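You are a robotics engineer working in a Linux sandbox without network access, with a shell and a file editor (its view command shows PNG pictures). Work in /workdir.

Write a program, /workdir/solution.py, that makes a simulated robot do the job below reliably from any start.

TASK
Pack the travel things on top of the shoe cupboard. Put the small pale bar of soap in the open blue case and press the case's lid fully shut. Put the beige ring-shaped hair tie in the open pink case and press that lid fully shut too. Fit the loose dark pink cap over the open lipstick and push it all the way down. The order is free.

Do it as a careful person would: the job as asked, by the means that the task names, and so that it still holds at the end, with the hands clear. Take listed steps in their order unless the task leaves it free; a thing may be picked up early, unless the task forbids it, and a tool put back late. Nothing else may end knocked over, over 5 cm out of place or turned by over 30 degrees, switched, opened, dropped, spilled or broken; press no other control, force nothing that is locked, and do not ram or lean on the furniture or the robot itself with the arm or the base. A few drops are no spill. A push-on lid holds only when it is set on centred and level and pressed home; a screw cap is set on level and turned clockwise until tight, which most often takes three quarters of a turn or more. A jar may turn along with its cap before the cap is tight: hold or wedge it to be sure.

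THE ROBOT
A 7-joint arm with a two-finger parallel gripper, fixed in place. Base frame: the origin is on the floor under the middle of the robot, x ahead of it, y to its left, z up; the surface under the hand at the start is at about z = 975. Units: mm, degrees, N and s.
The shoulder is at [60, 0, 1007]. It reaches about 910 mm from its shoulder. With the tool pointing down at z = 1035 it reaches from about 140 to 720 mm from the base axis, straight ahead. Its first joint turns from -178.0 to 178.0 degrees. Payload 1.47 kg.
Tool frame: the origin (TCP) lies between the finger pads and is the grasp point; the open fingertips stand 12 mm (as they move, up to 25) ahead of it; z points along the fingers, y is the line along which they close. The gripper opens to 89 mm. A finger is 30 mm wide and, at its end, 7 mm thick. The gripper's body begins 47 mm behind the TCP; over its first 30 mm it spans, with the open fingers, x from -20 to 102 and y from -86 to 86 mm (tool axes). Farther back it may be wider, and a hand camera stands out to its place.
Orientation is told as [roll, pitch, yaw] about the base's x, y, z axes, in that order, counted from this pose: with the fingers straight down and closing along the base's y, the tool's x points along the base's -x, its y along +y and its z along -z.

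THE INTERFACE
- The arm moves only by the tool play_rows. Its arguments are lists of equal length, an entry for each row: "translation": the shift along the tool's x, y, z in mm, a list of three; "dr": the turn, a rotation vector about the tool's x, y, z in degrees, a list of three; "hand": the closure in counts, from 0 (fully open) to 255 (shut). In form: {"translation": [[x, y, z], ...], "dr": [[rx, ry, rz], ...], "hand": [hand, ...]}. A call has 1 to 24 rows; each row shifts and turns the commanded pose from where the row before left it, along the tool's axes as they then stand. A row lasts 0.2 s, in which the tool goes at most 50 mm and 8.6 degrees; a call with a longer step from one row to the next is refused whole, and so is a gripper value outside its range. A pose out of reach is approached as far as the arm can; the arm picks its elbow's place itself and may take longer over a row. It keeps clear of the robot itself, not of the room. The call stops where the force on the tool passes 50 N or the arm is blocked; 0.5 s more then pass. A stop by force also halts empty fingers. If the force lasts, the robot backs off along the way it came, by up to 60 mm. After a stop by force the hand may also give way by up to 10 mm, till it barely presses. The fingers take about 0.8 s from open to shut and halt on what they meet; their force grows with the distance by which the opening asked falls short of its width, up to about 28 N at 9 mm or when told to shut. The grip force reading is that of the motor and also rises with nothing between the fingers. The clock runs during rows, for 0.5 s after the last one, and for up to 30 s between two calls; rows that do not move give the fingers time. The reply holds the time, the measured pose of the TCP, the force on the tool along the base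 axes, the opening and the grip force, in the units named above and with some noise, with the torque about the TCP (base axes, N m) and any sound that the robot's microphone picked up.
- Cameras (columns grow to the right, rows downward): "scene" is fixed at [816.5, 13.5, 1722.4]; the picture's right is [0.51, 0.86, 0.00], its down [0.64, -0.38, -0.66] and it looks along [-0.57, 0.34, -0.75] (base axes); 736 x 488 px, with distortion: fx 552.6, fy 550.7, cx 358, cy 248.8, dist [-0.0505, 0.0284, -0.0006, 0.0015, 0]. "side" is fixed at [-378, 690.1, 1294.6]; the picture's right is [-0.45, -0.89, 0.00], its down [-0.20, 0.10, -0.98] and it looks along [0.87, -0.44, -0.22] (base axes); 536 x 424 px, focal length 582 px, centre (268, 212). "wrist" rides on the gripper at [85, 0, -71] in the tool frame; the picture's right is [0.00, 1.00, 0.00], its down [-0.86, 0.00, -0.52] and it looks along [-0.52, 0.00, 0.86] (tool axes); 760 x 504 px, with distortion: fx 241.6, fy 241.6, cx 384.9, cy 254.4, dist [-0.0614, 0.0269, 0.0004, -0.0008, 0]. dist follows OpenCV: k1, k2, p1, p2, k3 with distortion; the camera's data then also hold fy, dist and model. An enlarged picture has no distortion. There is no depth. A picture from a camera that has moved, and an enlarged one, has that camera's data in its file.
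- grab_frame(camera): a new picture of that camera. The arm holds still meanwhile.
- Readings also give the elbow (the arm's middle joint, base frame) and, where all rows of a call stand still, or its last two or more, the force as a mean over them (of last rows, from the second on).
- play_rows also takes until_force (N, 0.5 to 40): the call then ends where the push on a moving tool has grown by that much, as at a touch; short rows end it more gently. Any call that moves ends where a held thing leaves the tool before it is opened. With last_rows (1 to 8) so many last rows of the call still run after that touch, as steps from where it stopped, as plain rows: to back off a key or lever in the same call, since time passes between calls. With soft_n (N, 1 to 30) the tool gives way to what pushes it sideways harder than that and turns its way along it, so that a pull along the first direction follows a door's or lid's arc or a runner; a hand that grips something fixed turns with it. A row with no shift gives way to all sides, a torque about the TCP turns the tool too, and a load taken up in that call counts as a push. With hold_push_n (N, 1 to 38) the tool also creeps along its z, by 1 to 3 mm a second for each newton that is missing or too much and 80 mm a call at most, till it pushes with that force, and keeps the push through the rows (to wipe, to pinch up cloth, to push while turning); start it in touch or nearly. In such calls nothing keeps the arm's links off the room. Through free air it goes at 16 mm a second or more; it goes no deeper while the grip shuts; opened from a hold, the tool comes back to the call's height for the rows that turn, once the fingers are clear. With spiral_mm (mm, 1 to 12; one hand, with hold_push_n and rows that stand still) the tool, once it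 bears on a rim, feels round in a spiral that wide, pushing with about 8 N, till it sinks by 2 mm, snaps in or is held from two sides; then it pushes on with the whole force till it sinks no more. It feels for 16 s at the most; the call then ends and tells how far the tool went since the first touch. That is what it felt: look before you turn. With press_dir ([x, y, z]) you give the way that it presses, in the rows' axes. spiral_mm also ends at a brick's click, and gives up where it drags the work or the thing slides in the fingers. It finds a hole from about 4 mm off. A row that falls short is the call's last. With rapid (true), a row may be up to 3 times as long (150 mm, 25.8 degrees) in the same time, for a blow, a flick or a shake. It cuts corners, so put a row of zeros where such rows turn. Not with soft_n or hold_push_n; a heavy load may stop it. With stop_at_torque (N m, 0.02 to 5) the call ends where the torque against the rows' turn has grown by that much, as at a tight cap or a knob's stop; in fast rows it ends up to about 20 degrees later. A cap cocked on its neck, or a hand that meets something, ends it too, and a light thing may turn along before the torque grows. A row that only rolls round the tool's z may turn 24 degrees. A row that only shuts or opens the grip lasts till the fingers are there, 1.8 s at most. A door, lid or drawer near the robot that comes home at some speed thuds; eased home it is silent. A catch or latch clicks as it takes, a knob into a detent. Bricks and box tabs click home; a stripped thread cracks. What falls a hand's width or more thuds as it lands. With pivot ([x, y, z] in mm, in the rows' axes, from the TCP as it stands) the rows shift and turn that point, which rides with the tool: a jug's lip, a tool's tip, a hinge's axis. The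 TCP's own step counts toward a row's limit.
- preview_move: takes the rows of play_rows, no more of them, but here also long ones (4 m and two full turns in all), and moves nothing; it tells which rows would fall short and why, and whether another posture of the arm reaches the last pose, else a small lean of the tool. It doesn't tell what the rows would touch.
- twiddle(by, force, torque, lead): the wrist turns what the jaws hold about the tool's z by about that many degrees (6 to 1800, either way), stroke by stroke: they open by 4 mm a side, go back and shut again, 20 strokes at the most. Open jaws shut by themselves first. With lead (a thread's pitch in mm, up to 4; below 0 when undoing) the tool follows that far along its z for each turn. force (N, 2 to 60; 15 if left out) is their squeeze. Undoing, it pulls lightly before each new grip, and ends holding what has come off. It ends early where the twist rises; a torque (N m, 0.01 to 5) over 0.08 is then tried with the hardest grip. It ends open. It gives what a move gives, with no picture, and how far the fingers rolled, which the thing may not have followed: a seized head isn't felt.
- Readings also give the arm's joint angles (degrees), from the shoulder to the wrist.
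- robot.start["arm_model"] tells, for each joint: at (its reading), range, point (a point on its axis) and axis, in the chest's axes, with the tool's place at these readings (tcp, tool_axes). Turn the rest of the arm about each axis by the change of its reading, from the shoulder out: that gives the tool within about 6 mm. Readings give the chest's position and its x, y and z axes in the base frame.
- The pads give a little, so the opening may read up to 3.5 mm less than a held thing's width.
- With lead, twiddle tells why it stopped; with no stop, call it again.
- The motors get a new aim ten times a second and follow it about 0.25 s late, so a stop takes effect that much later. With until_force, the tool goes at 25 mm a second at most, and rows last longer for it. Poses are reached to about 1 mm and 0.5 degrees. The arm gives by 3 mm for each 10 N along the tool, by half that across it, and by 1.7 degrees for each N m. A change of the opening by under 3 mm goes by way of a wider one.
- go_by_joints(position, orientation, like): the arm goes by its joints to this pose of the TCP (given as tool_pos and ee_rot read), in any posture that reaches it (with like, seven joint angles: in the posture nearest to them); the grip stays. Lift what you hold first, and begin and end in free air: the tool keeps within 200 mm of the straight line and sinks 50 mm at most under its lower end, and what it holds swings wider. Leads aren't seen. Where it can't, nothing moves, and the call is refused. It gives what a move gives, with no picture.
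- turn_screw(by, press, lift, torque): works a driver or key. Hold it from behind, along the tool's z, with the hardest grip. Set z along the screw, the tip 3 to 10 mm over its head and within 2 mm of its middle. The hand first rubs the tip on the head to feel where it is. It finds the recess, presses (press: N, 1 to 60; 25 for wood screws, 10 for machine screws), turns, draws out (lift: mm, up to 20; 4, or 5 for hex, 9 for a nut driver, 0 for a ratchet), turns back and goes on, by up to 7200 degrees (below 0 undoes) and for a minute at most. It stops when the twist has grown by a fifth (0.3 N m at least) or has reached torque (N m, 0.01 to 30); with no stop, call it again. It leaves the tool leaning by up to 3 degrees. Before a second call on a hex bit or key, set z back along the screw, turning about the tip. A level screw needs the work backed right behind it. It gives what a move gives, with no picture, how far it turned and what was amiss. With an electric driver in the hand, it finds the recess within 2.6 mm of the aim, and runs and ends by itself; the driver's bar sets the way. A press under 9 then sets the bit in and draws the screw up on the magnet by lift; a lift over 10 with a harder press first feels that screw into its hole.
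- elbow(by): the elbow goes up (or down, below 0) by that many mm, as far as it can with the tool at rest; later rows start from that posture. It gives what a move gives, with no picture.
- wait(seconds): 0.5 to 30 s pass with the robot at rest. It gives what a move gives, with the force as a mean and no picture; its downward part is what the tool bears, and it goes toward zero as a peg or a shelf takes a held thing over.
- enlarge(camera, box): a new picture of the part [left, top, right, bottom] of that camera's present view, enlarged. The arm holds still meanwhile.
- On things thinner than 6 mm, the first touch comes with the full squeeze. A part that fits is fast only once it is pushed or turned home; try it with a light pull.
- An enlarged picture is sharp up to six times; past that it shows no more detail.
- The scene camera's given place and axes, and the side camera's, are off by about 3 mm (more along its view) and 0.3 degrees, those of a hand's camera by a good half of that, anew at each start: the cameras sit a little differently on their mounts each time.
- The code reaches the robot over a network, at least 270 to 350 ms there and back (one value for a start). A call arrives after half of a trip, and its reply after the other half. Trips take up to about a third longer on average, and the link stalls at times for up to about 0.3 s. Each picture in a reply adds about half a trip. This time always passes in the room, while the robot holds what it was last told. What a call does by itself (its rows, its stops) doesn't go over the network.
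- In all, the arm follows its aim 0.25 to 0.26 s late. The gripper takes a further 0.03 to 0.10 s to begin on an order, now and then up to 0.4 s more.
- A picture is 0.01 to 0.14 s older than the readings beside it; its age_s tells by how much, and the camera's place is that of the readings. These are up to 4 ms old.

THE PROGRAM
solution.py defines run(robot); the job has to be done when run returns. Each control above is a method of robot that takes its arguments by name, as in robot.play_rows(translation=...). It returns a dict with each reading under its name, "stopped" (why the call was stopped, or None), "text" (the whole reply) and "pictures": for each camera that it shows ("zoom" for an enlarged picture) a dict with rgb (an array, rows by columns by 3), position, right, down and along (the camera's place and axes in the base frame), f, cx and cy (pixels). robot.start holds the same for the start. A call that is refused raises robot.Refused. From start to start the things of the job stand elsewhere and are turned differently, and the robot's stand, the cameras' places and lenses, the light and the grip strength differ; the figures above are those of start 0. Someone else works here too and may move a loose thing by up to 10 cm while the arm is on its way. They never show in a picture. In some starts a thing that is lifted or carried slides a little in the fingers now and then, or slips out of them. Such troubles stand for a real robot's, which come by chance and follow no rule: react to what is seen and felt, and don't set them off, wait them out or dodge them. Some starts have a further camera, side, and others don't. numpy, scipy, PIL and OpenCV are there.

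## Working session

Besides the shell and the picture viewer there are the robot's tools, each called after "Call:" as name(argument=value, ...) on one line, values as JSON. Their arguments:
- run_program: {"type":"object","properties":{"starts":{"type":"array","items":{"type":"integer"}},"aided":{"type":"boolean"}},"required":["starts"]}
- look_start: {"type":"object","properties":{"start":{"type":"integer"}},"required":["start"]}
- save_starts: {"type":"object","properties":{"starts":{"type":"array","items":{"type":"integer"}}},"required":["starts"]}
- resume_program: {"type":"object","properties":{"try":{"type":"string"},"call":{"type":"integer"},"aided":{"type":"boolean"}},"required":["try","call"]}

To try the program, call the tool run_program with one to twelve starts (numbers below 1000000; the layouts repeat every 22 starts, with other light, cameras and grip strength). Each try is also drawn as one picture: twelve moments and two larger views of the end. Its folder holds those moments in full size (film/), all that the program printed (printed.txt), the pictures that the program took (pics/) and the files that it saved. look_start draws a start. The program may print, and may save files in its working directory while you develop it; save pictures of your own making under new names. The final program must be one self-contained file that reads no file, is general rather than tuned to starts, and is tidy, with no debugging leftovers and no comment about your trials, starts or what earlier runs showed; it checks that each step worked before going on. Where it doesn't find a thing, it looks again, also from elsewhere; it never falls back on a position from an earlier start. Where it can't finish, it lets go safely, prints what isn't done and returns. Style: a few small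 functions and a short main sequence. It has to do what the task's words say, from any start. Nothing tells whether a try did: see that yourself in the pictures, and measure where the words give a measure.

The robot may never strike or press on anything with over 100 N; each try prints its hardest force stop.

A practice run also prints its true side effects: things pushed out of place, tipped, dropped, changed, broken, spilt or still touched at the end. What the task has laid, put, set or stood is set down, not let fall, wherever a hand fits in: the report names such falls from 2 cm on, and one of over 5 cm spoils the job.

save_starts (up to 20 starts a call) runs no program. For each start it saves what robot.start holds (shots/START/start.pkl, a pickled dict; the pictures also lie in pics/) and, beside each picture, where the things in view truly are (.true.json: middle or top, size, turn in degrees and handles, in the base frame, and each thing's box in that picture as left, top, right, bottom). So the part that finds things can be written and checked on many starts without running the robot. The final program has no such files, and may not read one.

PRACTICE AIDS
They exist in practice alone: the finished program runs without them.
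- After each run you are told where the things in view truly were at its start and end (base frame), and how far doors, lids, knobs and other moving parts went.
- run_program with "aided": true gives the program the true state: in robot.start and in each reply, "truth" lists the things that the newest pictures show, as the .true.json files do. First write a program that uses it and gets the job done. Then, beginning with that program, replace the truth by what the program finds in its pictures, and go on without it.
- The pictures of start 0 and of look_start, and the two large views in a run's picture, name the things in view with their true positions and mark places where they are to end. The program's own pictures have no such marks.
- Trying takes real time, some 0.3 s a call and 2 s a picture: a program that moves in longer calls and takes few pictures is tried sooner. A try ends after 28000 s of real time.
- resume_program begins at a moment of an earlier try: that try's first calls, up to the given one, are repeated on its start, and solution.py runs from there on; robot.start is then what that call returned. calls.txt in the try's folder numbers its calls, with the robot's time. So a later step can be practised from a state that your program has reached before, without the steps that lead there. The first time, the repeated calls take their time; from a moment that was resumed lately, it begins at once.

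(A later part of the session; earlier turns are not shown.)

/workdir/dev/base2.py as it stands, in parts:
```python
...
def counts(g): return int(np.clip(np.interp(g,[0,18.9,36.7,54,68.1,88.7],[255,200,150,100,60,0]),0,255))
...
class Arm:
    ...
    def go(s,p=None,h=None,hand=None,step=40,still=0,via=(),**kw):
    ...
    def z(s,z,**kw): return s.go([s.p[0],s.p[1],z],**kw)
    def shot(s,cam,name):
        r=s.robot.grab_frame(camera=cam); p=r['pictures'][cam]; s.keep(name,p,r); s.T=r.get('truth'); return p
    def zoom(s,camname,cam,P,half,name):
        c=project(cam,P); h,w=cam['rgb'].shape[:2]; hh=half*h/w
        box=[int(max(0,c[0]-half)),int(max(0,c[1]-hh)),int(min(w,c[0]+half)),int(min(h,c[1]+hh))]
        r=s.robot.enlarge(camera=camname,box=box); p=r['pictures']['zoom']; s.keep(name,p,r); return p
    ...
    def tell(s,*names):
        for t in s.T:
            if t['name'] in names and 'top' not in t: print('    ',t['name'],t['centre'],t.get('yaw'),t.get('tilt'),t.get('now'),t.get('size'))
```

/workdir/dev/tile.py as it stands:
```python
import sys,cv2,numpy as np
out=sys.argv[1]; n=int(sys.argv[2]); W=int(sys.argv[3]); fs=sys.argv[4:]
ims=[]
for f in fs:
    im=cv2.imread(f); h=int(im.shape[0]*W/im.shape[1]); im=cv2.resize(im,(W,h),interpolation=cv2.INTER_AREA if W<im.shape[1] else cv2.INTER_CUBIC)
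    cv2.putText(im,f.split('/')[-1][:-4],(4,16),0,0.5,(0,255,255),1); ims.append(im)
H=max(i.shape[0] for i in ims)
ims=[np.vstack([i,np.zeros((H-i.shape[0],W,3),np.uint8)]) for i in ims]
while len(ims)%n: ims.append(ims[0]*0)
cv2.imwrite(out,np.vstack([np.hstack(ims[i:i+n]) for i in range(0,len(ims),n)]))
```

Call:
run_program(starts=[0], aided=true)

```text
start 0: the program ran to its end; ended at 177 s after 124 calls; force stops 0; side effects: none; picture: runs/005_start0/film.png
truly, at the start (base frame, mm): guest soap middle [370.0, 388.0, 984.0], turned 180.0 degrees; travel soap case top [559.0, 255.0, 978.0], turned -122.0 degrees; travel soap case lid middle [594.0, 234.0, 1047.0], turned to 100.0 degrees (shut 0.0, open 140.0); hair tie middle [286.0, 577.0, 978.0], turned -135.0 degrees; travel soap case top [232.0, 430.0, 978.0], turned 143.0 degrees; travel soap case lid middle [207.0, 398.0, 1047.0], turned to 100.0 degrees (shut 0.0, open 140.0); lipstick middle [372.0, 286.0, 1008.0], turned 68.0 degrees; travel soap case middle [232.0, 430.0, 993.0], turned 143.0 degrees; lipstick cap middle [356.0, 520.0, 996.0], turned -135.0 degrees; travel soap case middle [559.0, 255.0, 993.0], turned -122.0 degrees
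truly, at the end (base frame, mm): guest soap middle [561.0, 254.0, 988.0], turned -122.0 degrees; travel soap case top [560.0, 256.0, 978.0], turned -122.0 degrees; travel soap case lid middle [559.0, 256.0, 1014.0], turned to -0.0 degrees (shut 0.0, open 140.0); hair tie middle [232.0, 430.0, 982.0], turned 143.0 degrees; travel soap case lid middle [233.0, 432.0, 1014.0], turned to -0.0 degrees (shut 0.0, open 140.0); lipstick middle [375.0, 287.0, 1008.0], turned 71.0 degrees; lipstick cap middle [375.0, 287.0, 1027.0], turned -142.0 degrees; travel soap case middle [560.0, 256.0, 993.0], turned -122.0 degrees; travel soap case middle [232.0, 432.0, 993.0], turned 143.0 degrees
truly, parts that move: travel soap case lid turns from 0 (shut) to 140 (open) degrees: 100 at the start, -0 to 100 on the way, -0 at the end; travel soap case lid turns from 0 (shut) to 140 (open) degrees: 100 at the start, 100 to 100.3 on the way, 100.3 at the end; travel soap case lid turns from 0 (shut) to 140 (open) degrees: -0 at the start, -0 to -0 on the way, -0 at the end; travel soap case lid turns from 0 (shut) to 140 (open) degrees: -0 at the start, -0 to -0 on the way, -0 at the end; travel soap case lid turns from 0 (shut) to 140 (open) degrees: 91.9 at the start, 77.9 to 91.9 on the way, 77.9 at the end; travel soap case lid turns from 0 (shut) to 140 (open) degrees: 58.1 at the start, -0 to 58.1 on the way, -0 at the end; travel soap case lid turns from 0 (shut) to 140 (open) degrees: -0 at the start, -0 to -0 on the way, -0 at the end
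2.0] F [0.2, 0.0, 7.2] gap 20.6 27.7 ['mean force: [-0.77, -0.21, 7.19]']
     lipstick [372.0, 285.0, 1008.0] 69.0 1 None [21.0, 21.0, 66.0]
     lipstick cap [372.0, 286.0, 1041.0] -135.0 0 None [21.0, 20.0, 42.0]
156.3 [ 372.  286. 1054.] 135 255 -> [372.9, 286.5, 1061.8] F [-1.1, -1.3, 12.2] gap 20.6 27.3 ['mean force: [-0.44, -1.02, 11.77]']
     lipstick [373.0, 286.0, 1008.0] 69.0 1 None [21.0, 21.0, 66.0]
     lipstick cap [372.0, 287.0, 1040.0] -135.0 1 None [21.0, 20.0, 42.0]
158.8 [ 372.  286. 1051.] 135 255 -> [372.8, 286.6, 1061.7] F [0.0, 0.0, 16.2] gap 20.6 28.2 ['mean force: [-0.33, -0.68, 15.75]']
     lipstick [373.0, 286.0, 1008.0] 69.0 1 None [21.0, 21.0, 66.0]
     lipstick cap [372.0, 288.0, 1040.0] -135.0 1 None [21.0, 20.0, 42.0]
161.3 [ 372.  286. 1048.] 135 255 -> [373.0, 287.5, 1061.3] F [-1.1, -1.0, 22.1] gap 20.6 27.9 ['mean force: [-1.1, -1.2, 21.76]']
     lipstick [373.0, 286.0, 1008.0] 69.0 1 None [21.0, 21.0, 66.0]
     lipstick cap [373.0, 288.0, 1040.0] -135.0 1 None [21.0, 20.0, 42.0]
163.6 [ 372.  286. 1046.] 135 255 -> [372.8, 287.5, 1061.1] F [-0.5, -1.3, 22.1] gap 20.6 27.7 ['mean force: [-0.5, -1.03, 23.03]']
     lipstick [373.0, 286.0, 1008.0] 69.0 1 None [21.0, 21.0, 66.0]
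     lipstick cap [373.0, 288.0, 1040.0] -135.0 1 None [21.0, 20.0, 42.0]
165.9 [ 372.  286. 1044.] 135 255 -> [372.5, 287.7, 1056.0] F [-1.4, 0.3, 20.4] gap 20.6 27.7 ['mean force: [-1.7, 0.16, 20.54]']
     lipstick [373.0, 286.0, 1008.0] 70.0 1 None [21.0, 21.0, 66.0]
     lipstick cap [372.0, 288.0, 1040.0] -136.0 4 None [21.0, 20.0, 42.0]
168.2 [ 372.  286. 1042.] 135 255 -> [373.5, 287.7, 1056.2] F [-2.8, -2.0, 23.7] gap 20.6 27.3 ['mean force: [-2.11, -0.8, 24.16]']
     lipstick [374.0, 286.0, 1008.0] 70.0 1 None [21.0, 21.0, 66.0]
     lipstick cap [373.0, 289.0, 1040.0] -136.0 4 None [21.0, 20.0, 42.0]
170.5 [ 372.  286. 1040.] 135 255 -> [373.7, 288.4, 1056.1] F [-0.9, -2.1, 25.3] gap 20.6 28.3 ['mean force: [-1.29, -1.84, 25.64]']
     lipstick [375.0, 287.0, 1008.0] 71.0 1 None [21.0, 21.0, 66.0]
     lipstick cap [373.0, 289.0, 1040.0] -136.0 4 None [21.0, 20.0, 42.0]
173.7 [ 372.  286. 1040.] 135 140 -> [373.7, 288.6, 1055.8] F [-0.4, 0.1, -0.1] gap 40.0 0.0 ['mean force: [-0.29, 0.07, 0.24]']
174.9 [ 372.  286. 1110.] 135 140 -> [371.7, 282.8, 1110.7] F [-0.1, -0.1, -0.5] gap 40.0 0.0 []
     lipstick [375.0, 287.0, 1008.0] 71.0 0 None [21.0, 21.0, 66.0]
     lipstick cap [375.0, 287.0, 1027.0] -142.0 0 None [21.0, 20.0, 42.0]
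```

```bash
cd /workdir/runs; cat $(ls -d * | tail -1)/printed.txt | cut -c1-260 | sed 's/travel soap //' | awk '!s[$0]++'
```

```text
  3.1 [ 370.  388. 1140.] 90 54 -> [370.1, 389.1, 1140.4] F [-0.5, 0.0, 1.3] gap 69.9 0.0 []
  5.7 [ 370.  388. 1005.] 90 54 -> [370.1, 390.3, 1006.0] F [-0.8, 0.1, 0.3] gap 69.9 0.2 []
  8.0 [ 370.  388. 1005.] 90 137 -> [370.1, 390.4, 1006.4] F [0.0, 0.6, 0.3] gap 52.6 28.1 ['mean force: [-0.24, 0.07, 0.4]']
     guest soap [370.0, 388.0, 984.0] -180.0 0 None [53.0, 32.0, 18.0]
 10.4 [ 370.  388. 1100.] 90 137 -> [371.6, 387.3, 1100.2] F [1.0, -0.5, 0.2] gap 52.6 27.9 []
 11.9 [ 300.  450. 1135.] 90 137 -> [299.4, 449.2, 1135.1] F [-0.2, 0.4, -0.6] gap 52.6 28.4 []
     guest soap [299.0, 447.0, 1113.0] -180.0 0 None [53.0, 32.0, 18.0]
 15.3 [ 559.  255. 1135.] 148 137 -> [558.5, 256.9, 1137.7] F [0.0, 0.4, 0.1] gap 52.6 27.8 []
     guest soap [560.0, 256.0, 1115.0] -122.0 0 None [53.0, 32.0, 18.0]
 17.9 [ 559.  255. 1025.] 148 137 -> [560.2, 255.0, 1025.2] F [-0.8, -0.3, 0.1] gap 52.6 28.1 []
 20.8 [559. 255. 995.] 148 137 -> [558.5, 255.0, 1010.4] F [-0.5, -0.2, 1.1] gap 52.6 28.1 ["stopped in row 10: the force on the tool changed by as much as was asked; the commanded pose now lies on the row's line, as far along as the tool got"]
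 22.7 [ 559.   255.  1010.4] 148 85 -> [559.2, 255.6, 1010.2] F [0.1, 0.5, 1.1] gap 59.6 0.1 ['mean force: [0.1, 0.17, 0.09]']
     guest soap [560.0, 254.0, 988.0] -122.0 0 None [53.0, 32.0, 18.0]
     case [559.0, 255.0, 993.0] -122.0 0 None [100.0, 68.0, 36.0]
     case [232.0, 430.0, 993.0] 143.0 0 None [100.0, 68.0, 36.0]
 25.5 [ 559.  255. 1135.] 148 85 -> [557.9, 253.2, 1134.4] F [0.4, 0.3, -0.4] gap 59.6 0.0 []
 27.8 [ 622.1  215.6 1135. ] 148 255 -> [620.9, 215.5, 1135.1] F [-0.4, -0.4, 0.0] gap 0.0 22.6 ['mean force: [0.01, -0.52, 0.66]']
 29.3 [ 622.1  215.6 1090.1] 148 255 -> [621.5, 214.8, 1090.8] F [-1.0, 0.1, -0.4] gap 0.0 22.4 []
 31.0 [ 622.1  215.6 1090.1] 148 255 -> [603.9, 225.3, 1095.6] F [0.8, 0.5, -0.3] gap 0.0 22.9 []
     case lid [590.0, 236.0, 1047.0] None None 91.6 None
     case lid [207.0, 398.0, 1047.0] None None 100.0 None
 33.3 [ 604.8  226.4 1095.8] 148 255 -> [592.6, 234.2, 1094.2] F [0.6, -0.2, 0.7] gap 0.0 22.3 []
     case lid [582.0, 241.0, 1047.0] None None 77.5 None
 35.6 [ 592.   234.4 1095.1] 148 255 -> [575.1, 243.8, 1087.3] F [-0.2, 0.6, -0.5] gap 0.0 22.7 []
     case lid [573.0, 247.0, 1042.0] None None 56.7 None
 38.0 [ 576.   244.4 1088.2] 148 255 -> [562.7, 252.7, 1074.9] F [0.1, 0.1, -0.5] gap 0.0 22.1 []
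     case lid [565.0, 252.0, 1034.0] None None 36.5 None
 40.2 [ 562.9  252.6 1075.3] 148 255 -> [552.4, 259.4, 1052.8] F [0.7, 0.2, 0.7] gap 0.0 22.6 []
     case lid [560.0, 255.0, 1021.0] None None 12.0 None
 45.0 [ 553.   258.7 1030. ] 148 255 -> [553.4, 258.6, 1040.3] F [-0.1, -0.2, -0.3] gap 0.0 22.3 ['heard: click', "stopped in row 16: the force on the tool changed by as much as was asked; the commanded pose now lies on the row's line, as far along as the tool
 46.7 [ 553.   258.7 1040.3] 148 255 -> [552.7, 259.2, 1040.6] F [1.3, -0.4, -0.5] gap 0.0 22.3 ['mean force: [0.05, -0.18, 0.07]']
     case lid [559.0, 256.0, 1014.0] None None -0.0 None
 49.0 [ 553.   258.7 1038.8] 148 255 -> [552.8, 259.2, 1040.4] F [-0.5, 0.4, 1.6] gap 0.0 21.8 ['mean force: [0.02, 0.11, 2.07]']
 51.3 [ 553.   258.7 1037.3] 148 255 -> [552.8, 259.2, 1040.3] F [-0.7, 0.4, 5.0] gap 0.0 21.7 ['mean force: [-0.29, -0.25, 5.29]']
 53.6 [ 553.   258.7 1035.8] 148 255 -> [552.9, 259.3, 1040.3] F [-1.1, -0.6, 8.5] gap 0.0 21.7 ['mean force: [-1.09, -0.39, 7.78]']
 55.8 [ 553.   258.7 1034.3] 148 255 -> [553.1, 259.4, 1040.2] F [-1.9, -1.8, 9.5] gap 0.0 22.2 ['mean force: [-1.4, -0.98, 9.25]']
 58.0 [ 553.   258.7 1032.8] 148 255 -> [553.2, 259.3, 1040.1] F [-2.0, -1.0, 11.1] gap 0.0 22.0 ['mean force: [-1.56, -0.83, 10.77]']
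 60.3 [ 553.   258.7 1135. ] 148 255 -> [554.2, 262.0, 1138.3] F [-0.4, -0.5, -0.1] gap 0.0 22.9 []
     case [560.0, 256.0, 993.0] -122.0 0 None [100.0, 68.0, 36.0]
 64.6 [ 286.  577. 1100.] 135 65 -> [286.3, 575.8, 1099.4] F [-1.2, -0.1, 0.0] gap 67.0 0.0 []
 66.9 [286. 577. 999.] 135 65 -> [285.2, 577.9, 997.5] F [-0.1, 0.2, -0.2] gap 67.0 0.1 []
 69.3 [286. 577. 999.] 135 143 -> [285.6, 578.4, 999.1] F [-0.4, 0.5, 3.5] gap 42.5 8.5 ['mean force: [0.39, 0.3, 1.64]']
     hair tie [286.0, 578.0, 978.0] -135.0 0 None [51.0, 44.0, 9.0]
 72.0 [ 286.  577. 1100.] 135 143 -> [285.3, 576.9, 1101.2] F [0.3, 0.0, -0.3] gap 42.5 7.6 []
 73.8 [ 300.  450. 1135.] 135 143 -> [298.2, 451.8, 1134.9] F [-1.3, 0.5, 0.1] gap 42.5 8.3 []
     hair tie [299.0, 451.0, 1114.0] -135.0 0 None [51.0, 44.0, 9.0]
 77.6 [ 232.  430. 1135.] 53 143 -> [232.0, 430.3, 1134.3] F [0.1, 0.8, 0.6] gap 42.5 8.2 []
     hair tie [232.0, 430.0, 1114.0] 143.0 1 None [51.0, 44.0, 9.0]
 80.3 [ 232.  430. 1025.] 53 143 -> [230.7, 429.9, 1025.3] F [-0.2, -0.3, 0.4] gap 42.5 8.1 []
 83.8 [232. 430. 995.] 53 143 -> [232.3, 429.4, 1003.4] F [0.0, 0.5, 0.7] gap 42.5 8.0 ["stopped in row 13: the force on the tool changed by as much as was asked; the commanded pose now lies on the row's line, as far along as the tool got"]
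 85.8 [ 232.   430.  1003.4] 53 91 -> [232.3, 429.4, 1003.5] F [0.6, -0.2, -0.3] gap 57.2 0.2 ['mean force: [-0.04, -0.12, 0.17]']
     hair tie [232.0, 429.0, 982.0] 143.0 0 None [51.0, 44.0, 9.0]
 88.7 [ 232.  430. 1135.] 53 91 -> [229.5, 430.7, 1135.5] F [0.0, 0.2, 0.4] gap 57.2 0.1 []
 91.0 [ 187.2  370.6 1135. ] 53 255 -> [184.6, 373.2, 1132.6] F [-0.6, 0.7, 0.2] gap 0.0 20.5 ['mean force: [-0.42, -0.43, -0.09]']
 92.5 [ 187.2  370.6 1090.1] 53 255 -> [185.1, 371.6, 1089.7] F [-1.2, -0.4, 0.8] gap 0.0 21.3 []
 94.2 [ 187.2  370.6 1090.1] 53 255 -> [199.9, 386.4, 1095.5] F [-0.5, 0.5, -0.7] gap 0.0 20.9 []
     case lid [211.0, 402.0, 1047.0] None None 91.9 None
 96.5 [ 199.5  386.8 1095.8] 53 255 -> [208.7, 398.5, 1095.6] F [-0.8, -0.1, 0.6] gap 0.0 20.8 []
     case lid [216.0, 408.0, 1047.0] None None 77.9 None
 98.8 [ 208.6  398.9 1095.1] 53 255 -> [220.1, 414.4, 1088.9] F [0.0, -0.6, -0.5] gap 0.0 20.5 []
     case lid [223.0, 418.0, 1043.0] None None 58.1 None
     case [233.0, 431.0, 993.0] 143.0 0 None [100.0, 68.0, 36.0]
101.1 [ 220.   414.  1088.2] 53 255 -> [229.5, 426.0, 1075.3] F [-0.8, 0.9, -1.0] gap 0.0 20.5 []
     case lid [228.0, 425.0, 1035.0] None None 38.2 None
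103.4 [ 229.3  426.4 1075.3] 53 255 -> [237.1, 437.0, 1053.4] F [0.5, -0.5, -0.3] gap 0.0 20.6 []
     case lid [232.0, 430.0, 1021.0] None None 12.7 None
107.8 [ 236.2  435.6 1030. ] 53 255 -> [236.6, 435.5, 1040.3] F [0.3, -0.7, 0.5] gap 0.0 22.0 ['heard: click', "stopped in row 15: the force on the tool changed by as much as was asked; the commanded pose now lies on the row's line, as far along as the tool go
109.5 [ 236.2  435.6 1040.3] 53 255 -> [236.7, 435.6, 1040.4] F [0.2, 0.6, 0.0] gap 0.0 21.8 ['mean force: [0.16, -0.07, 0.31]']
     case lid [233.0, 431.0, 1014.0] None None -0.0 None
111.8 [ 236.2  435.6 1038.8] 53 255 -> [236.7, 435.7, 1040.3] F [0.2, -0.1, 1.7] gap 0.0 21.6 ['mean force: [-0.04, 0.49, 2.1]']
114.2 [ 236.2  435.6 1037.3] 53 255 -> [236.7, 435.7, 1040.2] F [-0.4, 0.4, 3.7] gap 0.0 22.0 ['mean force: [-0.16, -0.42, 4.21]']
116.5 [ 236.2  435.6 1035.8] 53 255 -> [236.7, 435.8, 1040.1] F [-1.0, -0.5, 7.5] gap 0.0 22.1 ['mean force: [-0.69, -1.22, 7.36]']
118.8 [ 236.2  435.6 1034.3] 53 255 -> [236.8, 436.0, 1040.0] F [-0.3, -2.0, 8.4] gap 0.0 22.7 ['mean force: [-0.76, -1.58, 8.94]']
     case lid [233.0, 432.0, 1014.0] None None -0.0 None
121.1 [ 236.2  435.6 1032.8] 53 255 -> [237.1, 436.6, 1040.0] F [-0.3, -2.6, 11.8] gap 0.0 22.0 ['mean force: [-0.15, -3.13, 11.79]']
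123.4 [ 236.2  435.6 1135. ] 53 255 -> [235.0, 434.6, 1135.5] F [0.0, 0.8, -1.1] gap 0.0 22.0 []
     case [232.0, 432.0, 993.0] 143.0 0 None [100.0, 68.0, 36.0]
127.8 [ 356.  520. 1100.] 135 126 -> [357.2, 519.6, 1098.1] F [-0.4, -1.0, -0.6] gap 44.7 0.1 []
130.1 [ 356.  520. 1017.] 135 126 -> [356.8, 519.6, 1017.5] F [0.1, 0.4, -0.5] gap 44.7 0.0 ['mean force: [0.12, 0.33, -0.33]']
132.6 [ 356.  520. 1017.] 135 255 -> [356.8, 519.7, 1017.7] F [-0.2, -0.2, -0.8] gap 20.6 27.6 ['mean force: [0.05, 0.15, -0.11]']
     lipstick cap [356.0, 520.0, 996.0] -135.0 0 None [21.0, 20.0, 42.0]
135.3 [ 356.  520. 1100.] 135 255 -> [356.2, 520.1, 1099.6] F [0.4, 0.3, 0.5] gap 20.6 28.2 []
137.6 [ 372.  286. 1095.] 135 255 -> [370.1, 286.2, 1092.4] F [-0.6, -0.4, -0.5] gap 20.6 28.0 []
139.3 [ 372.  286. 1088.] 135 255 -> [371.0, 286.1, 1086.2] F [-0.6, -0.6, -0.1] gap 20.6 28.0 ['mean force: [0.1, -0.15, -0.17]']
     lipstick [372.0, 286.0, 1008.0] 68.0 0 None [21.0, 21.0, 66.0]
     lipstick cap [370.0, 287.0, 1065.0] -135.0 0 None [21.0, 20.0, 42.0]
143.4 [ 372.  286. 1075.] 135 255 -> [372.2, 285.7, 1073.7] F [-0.1, -0.5, 0.8] gap 20.6 28.2 ['mean force: [-0.13, 0.18, 0.06]']
     lipstick cap [372.0, 286.0, 1052.0] -135.0 0 None [21.0, 20.0, 42.0]
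146.2 [ 372.  286. 1067.] 135 255 -> [372.6, 285.9, 1067.5] F [-0.5, -0.2, 0.6] gap 20.6 27.6 ['mean force: [0.27, 0.1, 0.02]']
     lipstick cap [372.0, 287.0, 1046.0] -135.0 0 None [21.0, 20.0, 42.0]
148.8 [ 372.  286. 1063.] 135 255 -> [371.8, 286.4, 1063.4] F [-0.2, -0.2, 0.2] gap 20.6 27.5 ['mean force: [0.05, -0.19, -0.17]']
     lipstick cap [371.0, 287.0, 1042.0] -135.0 0 None [21.0, 20.0, 42.0]
151.3 [ 372.  286. 1060.] 135 255 -> [372.1, 286.7, 1062.2] F [0.0, 0.2, 2.7] gap 20.6 27.8 ['mean force: [-0.12, -0.36, 3.45]']
     lipstick [372.0, 286.0, 1008.0] 69.0 0 None [21.0, 21.0, 66.0]
     lipstick cap [372.0, 287.0, 1041.0] -135.0 0 None [21.0, 20.0, 42.0]
153.8 [ 372.  286. 1057.] 135 255 -> [372.6, 285.8, 1062.0] F [0.2, 0.0, 7.2] gap 20.6 27.7 ['mean force: [-0.77, -0.21, 7.19]']
     lipstick [372.0, 285.0, 1008.0] 69.0 1 None [21.0, 21.0, 66.0]
     lipstick cap [372.0, 286.0, 1041.0] -135.0 0 None [21.0, 20.0, 42.0]
156.3 [ 372.  286. 1054.] 135 255 -> [372.9, 286.5, 1061.8] F [-1.1, -1.3, 12.2] gap 20.6 27.3 ['mean force: [-0.44, -1.02, 11.77]']
     lipstick [373.0, 286.0, 1008.0] 69.0 1 None [21.0, 21.0, 66.0]
     lipstick cap [372.0, 287.0, 1040.0] -135.0 1 None [21.0, 20.0, 42.0]
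158.8 [ 372.  286. 1051.] 135 255 -> [372.8, 286.6, 1061.7] F [0.0, 0.0, 16.2] gap 20.6 28.2 ['mean force: [-0.33, -0.68, 15.75]']
     lipstick cap [372.0, 288.0, 1040.0] -135.0 1 None [21.0, 20.0, 42.0]
161.3 [ 372.  286. 1048.] 135 255 -> [373.0, 287.5, 1061.3] F [-1.1, -1.0, 22.1] gap 20.6 27.9 ['mean force: [-1.1, -1.2, 21.76]']
     lipstick cap [373.0, 288.0, 1040.0] -135.0 1 None [21.0, 20.0, 42.0]
163.6 [ 372.  286. 1046.] 135 255 -> [372.8, 287.5, 1061.1] F [-0.5, -1.3, 22.1] gap 20.6 27.7 ['mean force: [-0.5, -1.03, 23.03]']
165.9 [ 372.  286. 1044.] 135 255 -> [372.5, 287.7, 1056.0] F [-1.4, 0.3, 20.4] gap 20.6 27.7 ['mean force: [-1.7, 0.16, 20.54]']
     lipstick [373.0, 286.0, 1008.0] 70.0 1 None [21.0, 21.0, 66.0]
     lipstick cap [372.0, 288.0, 1040.0] -136.0 4 None [21.0, 20.0, 42.0]
168.2 [ 372.  286. 1042.] 135 255 -> [373.5, 287.7, 1056.2] F [-2.8, -2.0, 23.7] gap 20.6 27.3 ['mean force: [-2.11, -0.8, 24.16]']
     lipstick [374.0, 286.0, 1008.0] 70.0 1 None [21.0, 21.0, 66.0]
     lipstick cap [373.0, 289.0, 1040.0] -136.0 4 None [21.0, 20.0, 42.0]
170.5 [ 372.  286. 1040.] 135 255 -> [373.7, 288.4, 1056.1] F [-0.9, -2.1, 25.3] gap 20.6 28.3 ['mean force: [-1.29, -1.84, 25.64]']
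     lipstick [375.0, 287.0, 1008.0] 71.0 1 None [21.0, 21.0, 66.0]
173.7 [ 372.  286. 1040.] 135 140 -> [373.7, 288.6, 1055.8] F [-0.4, 0.1, -0.1] gap 40.0 0.0 ['mean force: [-0.29, 0.07, 0.24]']
174.9 [ 372.  286. 1110.] 135 140 -> [371.7, 282.8, 1110.7] F [-0.1, -0.1, -0.5] gap 40.0 0.0 []
     lipstick [375.0, 287.0, 1008.0] 71.0 0 None [21.0, 21.0, 66.0]
     lipstick cap [375.0, 287.0, 1027.0] -142.0 0 None [21.0, 20.0, 42.0]
```

```bash
cd /workdir/runs/005_start0; python3 ../../dev/tile.py ../../dev/t1.png 3 560 x_gues_up.png x_gues_in.png x_gues_shut.png x_hair_over.png x_hair_left.png x_hair_side.png x_cap_over.png x_cap_overz.png x_cap_1063.png x_cap_1040.png x_cap_donez.png x_cap_side.png
```

```text
(no output)
```

View /workdir/dev/t1.png

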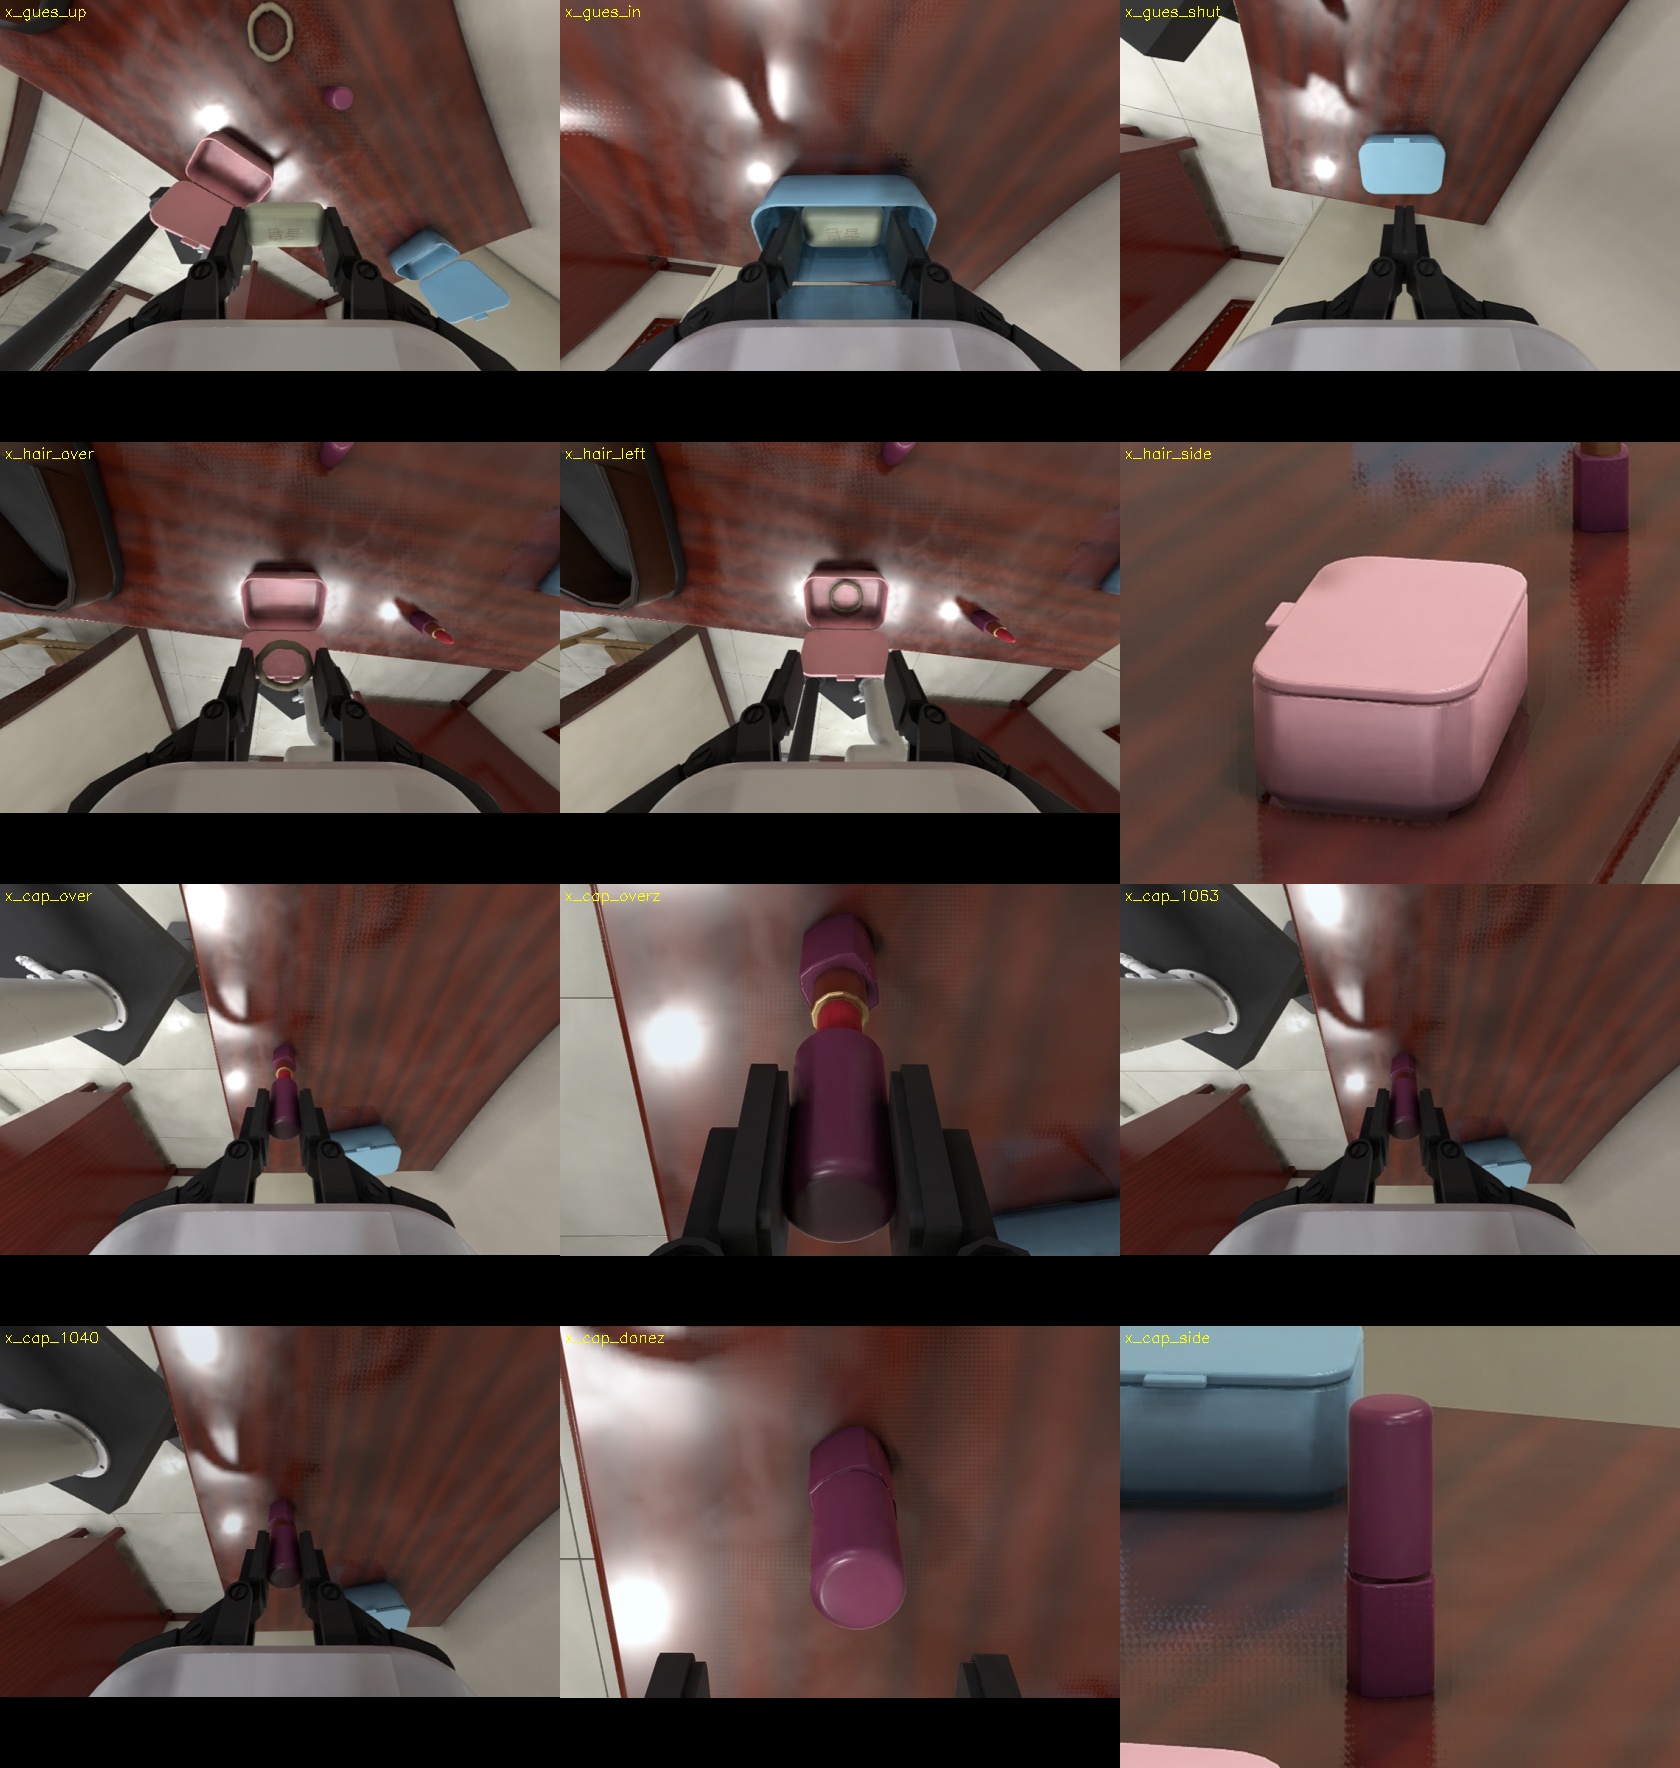

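```bash
cd /workdir; tail -3 runs/005_start0/calls.txt; cat dev/base2.py > solution.py; cat >> solution.py <<'E'
def run(robot):
    a=Arm(robot); a.p=np.array([372,286,1110.]); a.h=135; a.r=robot.wait(seconds=0.5)
    side=robot.grab_frame(camera='side')['pictures']['side']
    a.go([375,287,1090],hand=255,still=4)
    a.z(1060,step=1.5,until_force=1.5); a.go(still=3)
    for k in range(10):
        a.z(a.p[2]-1.5,still=3); a.shot('wrist',f'press{k}'); a.tell('lipstick cap','lipstick')
    a.z(1110); a.go(hand=0,still=4); w=a.shot('wrist','cap_done'); a.tell('lipstick cap','lipstick'); a.zoom('wrist',w,[375,287,1015],70,'cap_donez'); a.zoom('side',side,[375,287,1010],45,'cap_side')
    a.go(hand=counts(40),still=3); a.z(1050,step=20,still=2); a.go(hand=255,still=4); a.z(1065,step=2,still=3); a.shot('wrist','lift'); a.tell('lipstick cap','lipstick')
    a.z(1045,step=1,until_force=3); a.go(hand=0,still=3); a.z(1110)
E
```

```text
122 175.3 s grab_frame
123 175.9 s enlarge
124 176.6 s enlarge
```

Call:
resume_program(try="runs/005_start0", call=124, aided=true)

```text
start 0: the program ran to its end; ended at 234 s after 38 calls; force stops 0; side effects: none; picture: runs/006_start0/film.png
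truly, at the start (base frame, mm): guest soap middle [370.0, 388.0, 984.0], turned 180.0 degrees; travel soap case top [559.0, 255.0, 978.0], turned -122.0 degrees; travel soap case lid middle [594.0, 234.0, 1047.0], turned to 100.0 degrees (shut 0.0, open 140.0); hair tie middle [286.0, 577.0, 978.0], turned -135.0 degrees; travel soap case top [232.0, 430.0, 978.0], turned 143.0 degrees; travel soap case lid middle [207.0, 398.0, 1047.0], turned to 100.0 degrees (shut 0.0, open 140.0); lipstick middle [372.0, 286.0, 1008.0], turned 68.0 degrees; travel soap case middle [232.0, 430.0, 993.0], turned 143.0 degrees; lipstick cap middle [356.0, 520.0, 996.0], turned -135.0 degrees; travel soap case middle [559.0, 255.0, 993.0], turned -122.0 degrees
truly, at the end (base frame, mm): travel soap case top [560.0, 256.0, 978.0], turned -122.0 degrees; travel soap case lid middle [559.0, 256.0, 1014.0], turned to -0.0 degrees (shut 0.0, open 140.0); travel soap case lid middle [233.0, 432.0, 1014.0], turned to -0.0 degrees (shut 0.0, open 140.0); lipstick middle [376.0, 287.0, 1008.0], turned 71.0 degrees; lipstick cap middle [376.0, 287.0, 1026.0], turned -143.0 degrees; travel soap case middle [560.0, 256.0, 993.0], turned -122.0 degrees; travel soap case middle [232.0, 432.0, 993.0], turned 143.0 degrees
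truly, parts that move: travel soap case lid turns from 0 (shut) to 140 (open) degrees: 100 at the start, -0 to 100 on the way, -0 at the end; travel soap case lid turns from 0 (shut) to 140 (open) degrees: 100 at the start, 100 to 100.3 on the way, 100.3 at the end; travel soap case lid turns from 0 (shut) to 140 (open) degrees: -0 at the start, -0 to -0 on the way, -0 at the end; travel soap case lid turns from 0 (shut) to 140 (open) degrees: -0 at the start, -0 to -0 on the way, -0 at the end; travel soap case lid turns from 0 (shut) to 140 (open) degrees: 91.9 at the start, 77.9 to 91.9 on the way, 77.9 at the end; travel soap case lid turns from 0 (shut) to 140 (open) degrees: 58.1 at the start, -0 to 58.1 on the way, -0 at the end; travel soap case lid turns from 0 (shut) to 140 (open) degrees: -0 at the start, -0 to -0 on the way, -0 at the end
22.2 ['mean force: [-0.23, -0.99, 14.09]']
     lipstick [376.0, 289.0, 1008.0] 72.0 1 None [21.0, 21.0, 66.0]
     lipstick cap [376.0, 289.0, 1026.0] -142.0 1 None [21.0, 20.0, 42.0]
203.9 [ 375.   287.  1060.8] 135 255 -> [376.2, 287.8, 1071.0] F [-0.5, -0.6, 16.2] gap 0.0 22.2 ['mean force: [0.03, -0.6, 15.65]']
     lipstick [376.0, 289.0, 1008.0] 72.0 1 None [21.0, 21.0, 66.0]
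     lipstick cap [376.0, 289.0, 1026.0] -142.0 1 None [21.0, 20.0, 42.0]
206.1 [ 375.   287.  1059.3] 135 255 -> [376.0, 287.8, 1071.0] F [-0.3, -0.9, 16.8] gap 0.0 22.3 ['mean force: [0.47, -0.11, 17.02]']
     lipstick [376.0, 289.0, 1008.0] 72.0 1 None [21.0, 21.0, 66.0]
     lipstick cap [376.0, 289.0, 1026.0] -142.0 1 None [21.0, 20.0, 42.0]
208.4 [ 375.   287.  1057.8] 135 255 -> [376.2, 288.1, 1070.9] F [0.0, 0.1, 19.4] gap 0.0 21.5 ['mean force: [0.39, -0.41, 19.47]']
     lipstick [376.0, 289.0, 1008.0] 72.0 1 None [21.0, 21.0, 66.0]
     lipstick cap [376.0, 289.0, 1026.0] -142.0 1 None [21.0, 20.0, 42.0]
210.3 [ 375.  287. 1110.] 135 255 -> [373.4, 288.2, 1110.5] F [-0.5, -0.2, -0.6] gap 0.0 22.8 []
213.1 [ 375.  287. 1110.] 135 0 -> [373.6, 288.2, 1110.6] F [-0.1, -0.7, 0.5] gap 88.7 0.1 ['mean force: [0.02, -0.01, -0.11]']
     lipstick [376.0, 289.0, 1008.0] 72.0 0 None [21.0, 21.0, 66.0]
     lipstick cap [376.0, 289.0, 1026.0] -142.0 0 None [21.0, 20.0, 42.0]
217.1 [ 375.  287. 1110.] 135 140 -> [373.6, 288.2, 1110.5] F [0.1, 0.5, 0.3] gap 40.2 0.0 ['mean force: [0.0, -0.09, 0.0]']
219.0 [ 375.  287. 1050.] 135 140 -> [373.3, 287.5, 1050.4] F [0.6, -0.1, -0.1] gap 40.2 0.0 ['mean force: [0.31, 0.34, -0.5]']
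221.3 [ 375.  287. 1050.] 135 255 -> [373.4, 287.5, 1050.6] F [0.1, 0.2, 0.0] gap 20.9 28.6 ['mean force: [-0.21, 0.06, 0.22]']
224.4 [ 375.  287. 1065.] 135 255 -> [374.9, 287.2, 1065.3] F [0.3, -0.5, -0.7] gap 20.9 27.9 ['mean force: [0.28, 0.09, -0.15]']
     lipstick [375.0, 287.0, 1023.0] 71.0 1 None [21.0, 21.0, 66.0]
     lipstick cap [375.0, 287.0, 1041.0] -143.0 1 None [21.0, 20.0, 42.0]
229.7 [ 375.  287. 1045.] 135 255 -> [375.6, 287.3, 1050.5] F [-0.2, -0.3, 0.9] gap 20.9 27.8 ["stopped in row 19: the force on the tool changed by as much as was asked; the commanded pose now lies on the row's line, as far along as the tool got"]
232.0 [ 375.   287.  1050.5] 135 0 -> [376.5, 287.0, 1050.5] F [-0.5, 0.1, -0.6] gap 88.8 0.1 ['mean force: [0.08, -0.06, 0.06]']
233.3 [ 375.  287. 1110.] 135 0 -> [376.5, 287.2, 1109.7] F [0.5, 0.0, 0.3] gap 88.8 0.1 []
```

```bash
cd /workdir/runs; d=$(ls -d * | tail -1); cat $d/printed.txt | cut -c1-220 | head -24; cd $d;  python3 ../../dev/tile.py ../../dev/t1.png 3 500 x_cap_donez.png x_cap_side.png x_lift.png
```

```text
180.6 [ 375.  287. 1090.] 135 255 -> [374.8, 285.1, 1091.3] F [0.0, 0.6, -0.3] gap 0.0 22.7 ['mean force: [-0.11, 0.24, -0.16]']
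184.3 [ 375.  287. 1060.] 135 255 -> [375.1, 286.2, 1072.8] F [0.5, -0.6, 1.4] gap 0.0 22.4 ["stopped in row 13: the force on the tool changed by as much as was asked; the commanded pose now lies on the row's line, as fa
186.0 [ 375.   287.  1072.8] 135 255 -> [375.2, 286.3, 1072.8] F [0.1, -0.6, 0.5] gap 0.0 21.9 ['mean force: [0.16, -0.09, 0.6]']
187.8 [ 375.   287.  1071.3] 135 255 -> [375.1, 286.2, 1072.6] F [0.3, -0.1, 2.1] gap 0.0 21.9 ['mean force: [0.07, -0.1, 2.39]']
     lipstick [375.0, 287.0, 1008.0] 71.0 0 None [21.0, 21.0, 66.0]
     lipstick cap [375.0, 287.0, 1027.0] -142.0 0 None [21.0, 20.0, 42.0]
190.1 [ 375.   287.  1069.8] 135 255 -> [375.3, 286.3, 1072.5] F [-0.2, 0.4, 4.0] gap 0.0 22.4 ['mean force: [0.11, 0.01, 4.15]']
     lipstick [375.0, 287.0, 1008.0] 72.0 0 None [21.0, 21.0, 66.0]
     lipstick cap [375.0, 288.0, 1027.0] -142.0 0 None [21.0, 20.0, 42.0]
192.4 [ 375.   287.  1068.3] 135 255 -> [376.0, 287.0, 1072.3] F [-0.5, -0.6, 7.9] gap 0.0 21.6 ['mean force: [0.03, -0.26, 7.02]']
     lipstick [375.0, 287.0, 1008.0] 72.0 1 None [21.0, 21.0, 66.0]
     lipstick cap [375.0, 288.0, 1027.0] -142.0 1 None [21.0, 20.0, 42.0]
194.7 [ 375.   287.  1066.8] 135 255 -> [376.1, 286.7, 1072.2] F [0.4, 0.3, 8.4] gap 0.0 21.8 ['mean force: [0.22, 0.07, 8.35]']
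     lipstick [375.0, 287.0, 1008.0] 72.0 1 None [21.0, 21.0, 66.0]
     lipstick cap [376.0, 288.0, 1027.0] -142.0 0 None [21.0, 20.0, 42.0]
197.0 [ 375.   287.  1065.3] 135 255 -> [376.4, 287.2, 1071.3] F [-1.7, -0.5, 9.3] gap 0.0 22.3 ['mean force: [-0.49, -0.74, 8.96]', 'heard: snap']
     lipstick [376.0, 288.0, 1008.0] 72.0 1 None [21.0, 21.0, 66.0]
     lipstick cap [376.0, 288.0, 1026.0] -142.0 1 None [21.0, 20.0, 42.0]
199.3 [ 375.   287.  1063.8] 135 255 -> [376.1, 287.4, 1071.2] F [1.1, -0.9, 11.9] gap 0.0 22.3 ['mean force: [0.23, -0.7, 11.14]']
     lipstick [376.0, 288.0, 1008.0] 72.0 1 None [21.0, 21.0, 66.0]
     lipstick cap [376.0, 288.0, 1026.0] -142.0 1 None [21.0, 20.0, 42.0]
201.6 [ 375.   287.  1062.3] 135 255 -> [376.4, 288.1, 1071.1] F [0.4, -1.6, 13.3] gap 0.0 22.2 ['mean force: [-0.23, -0.99, 14.09]']
     lipstick [376.0, 289.0, 1008.0] 72.0 1 None [21.0, 21.0, 66.0]
     lipstick cap [376.0, 289.0, 1026.0] -142.0 1 None [21.0, 20.0, 42.0]
```

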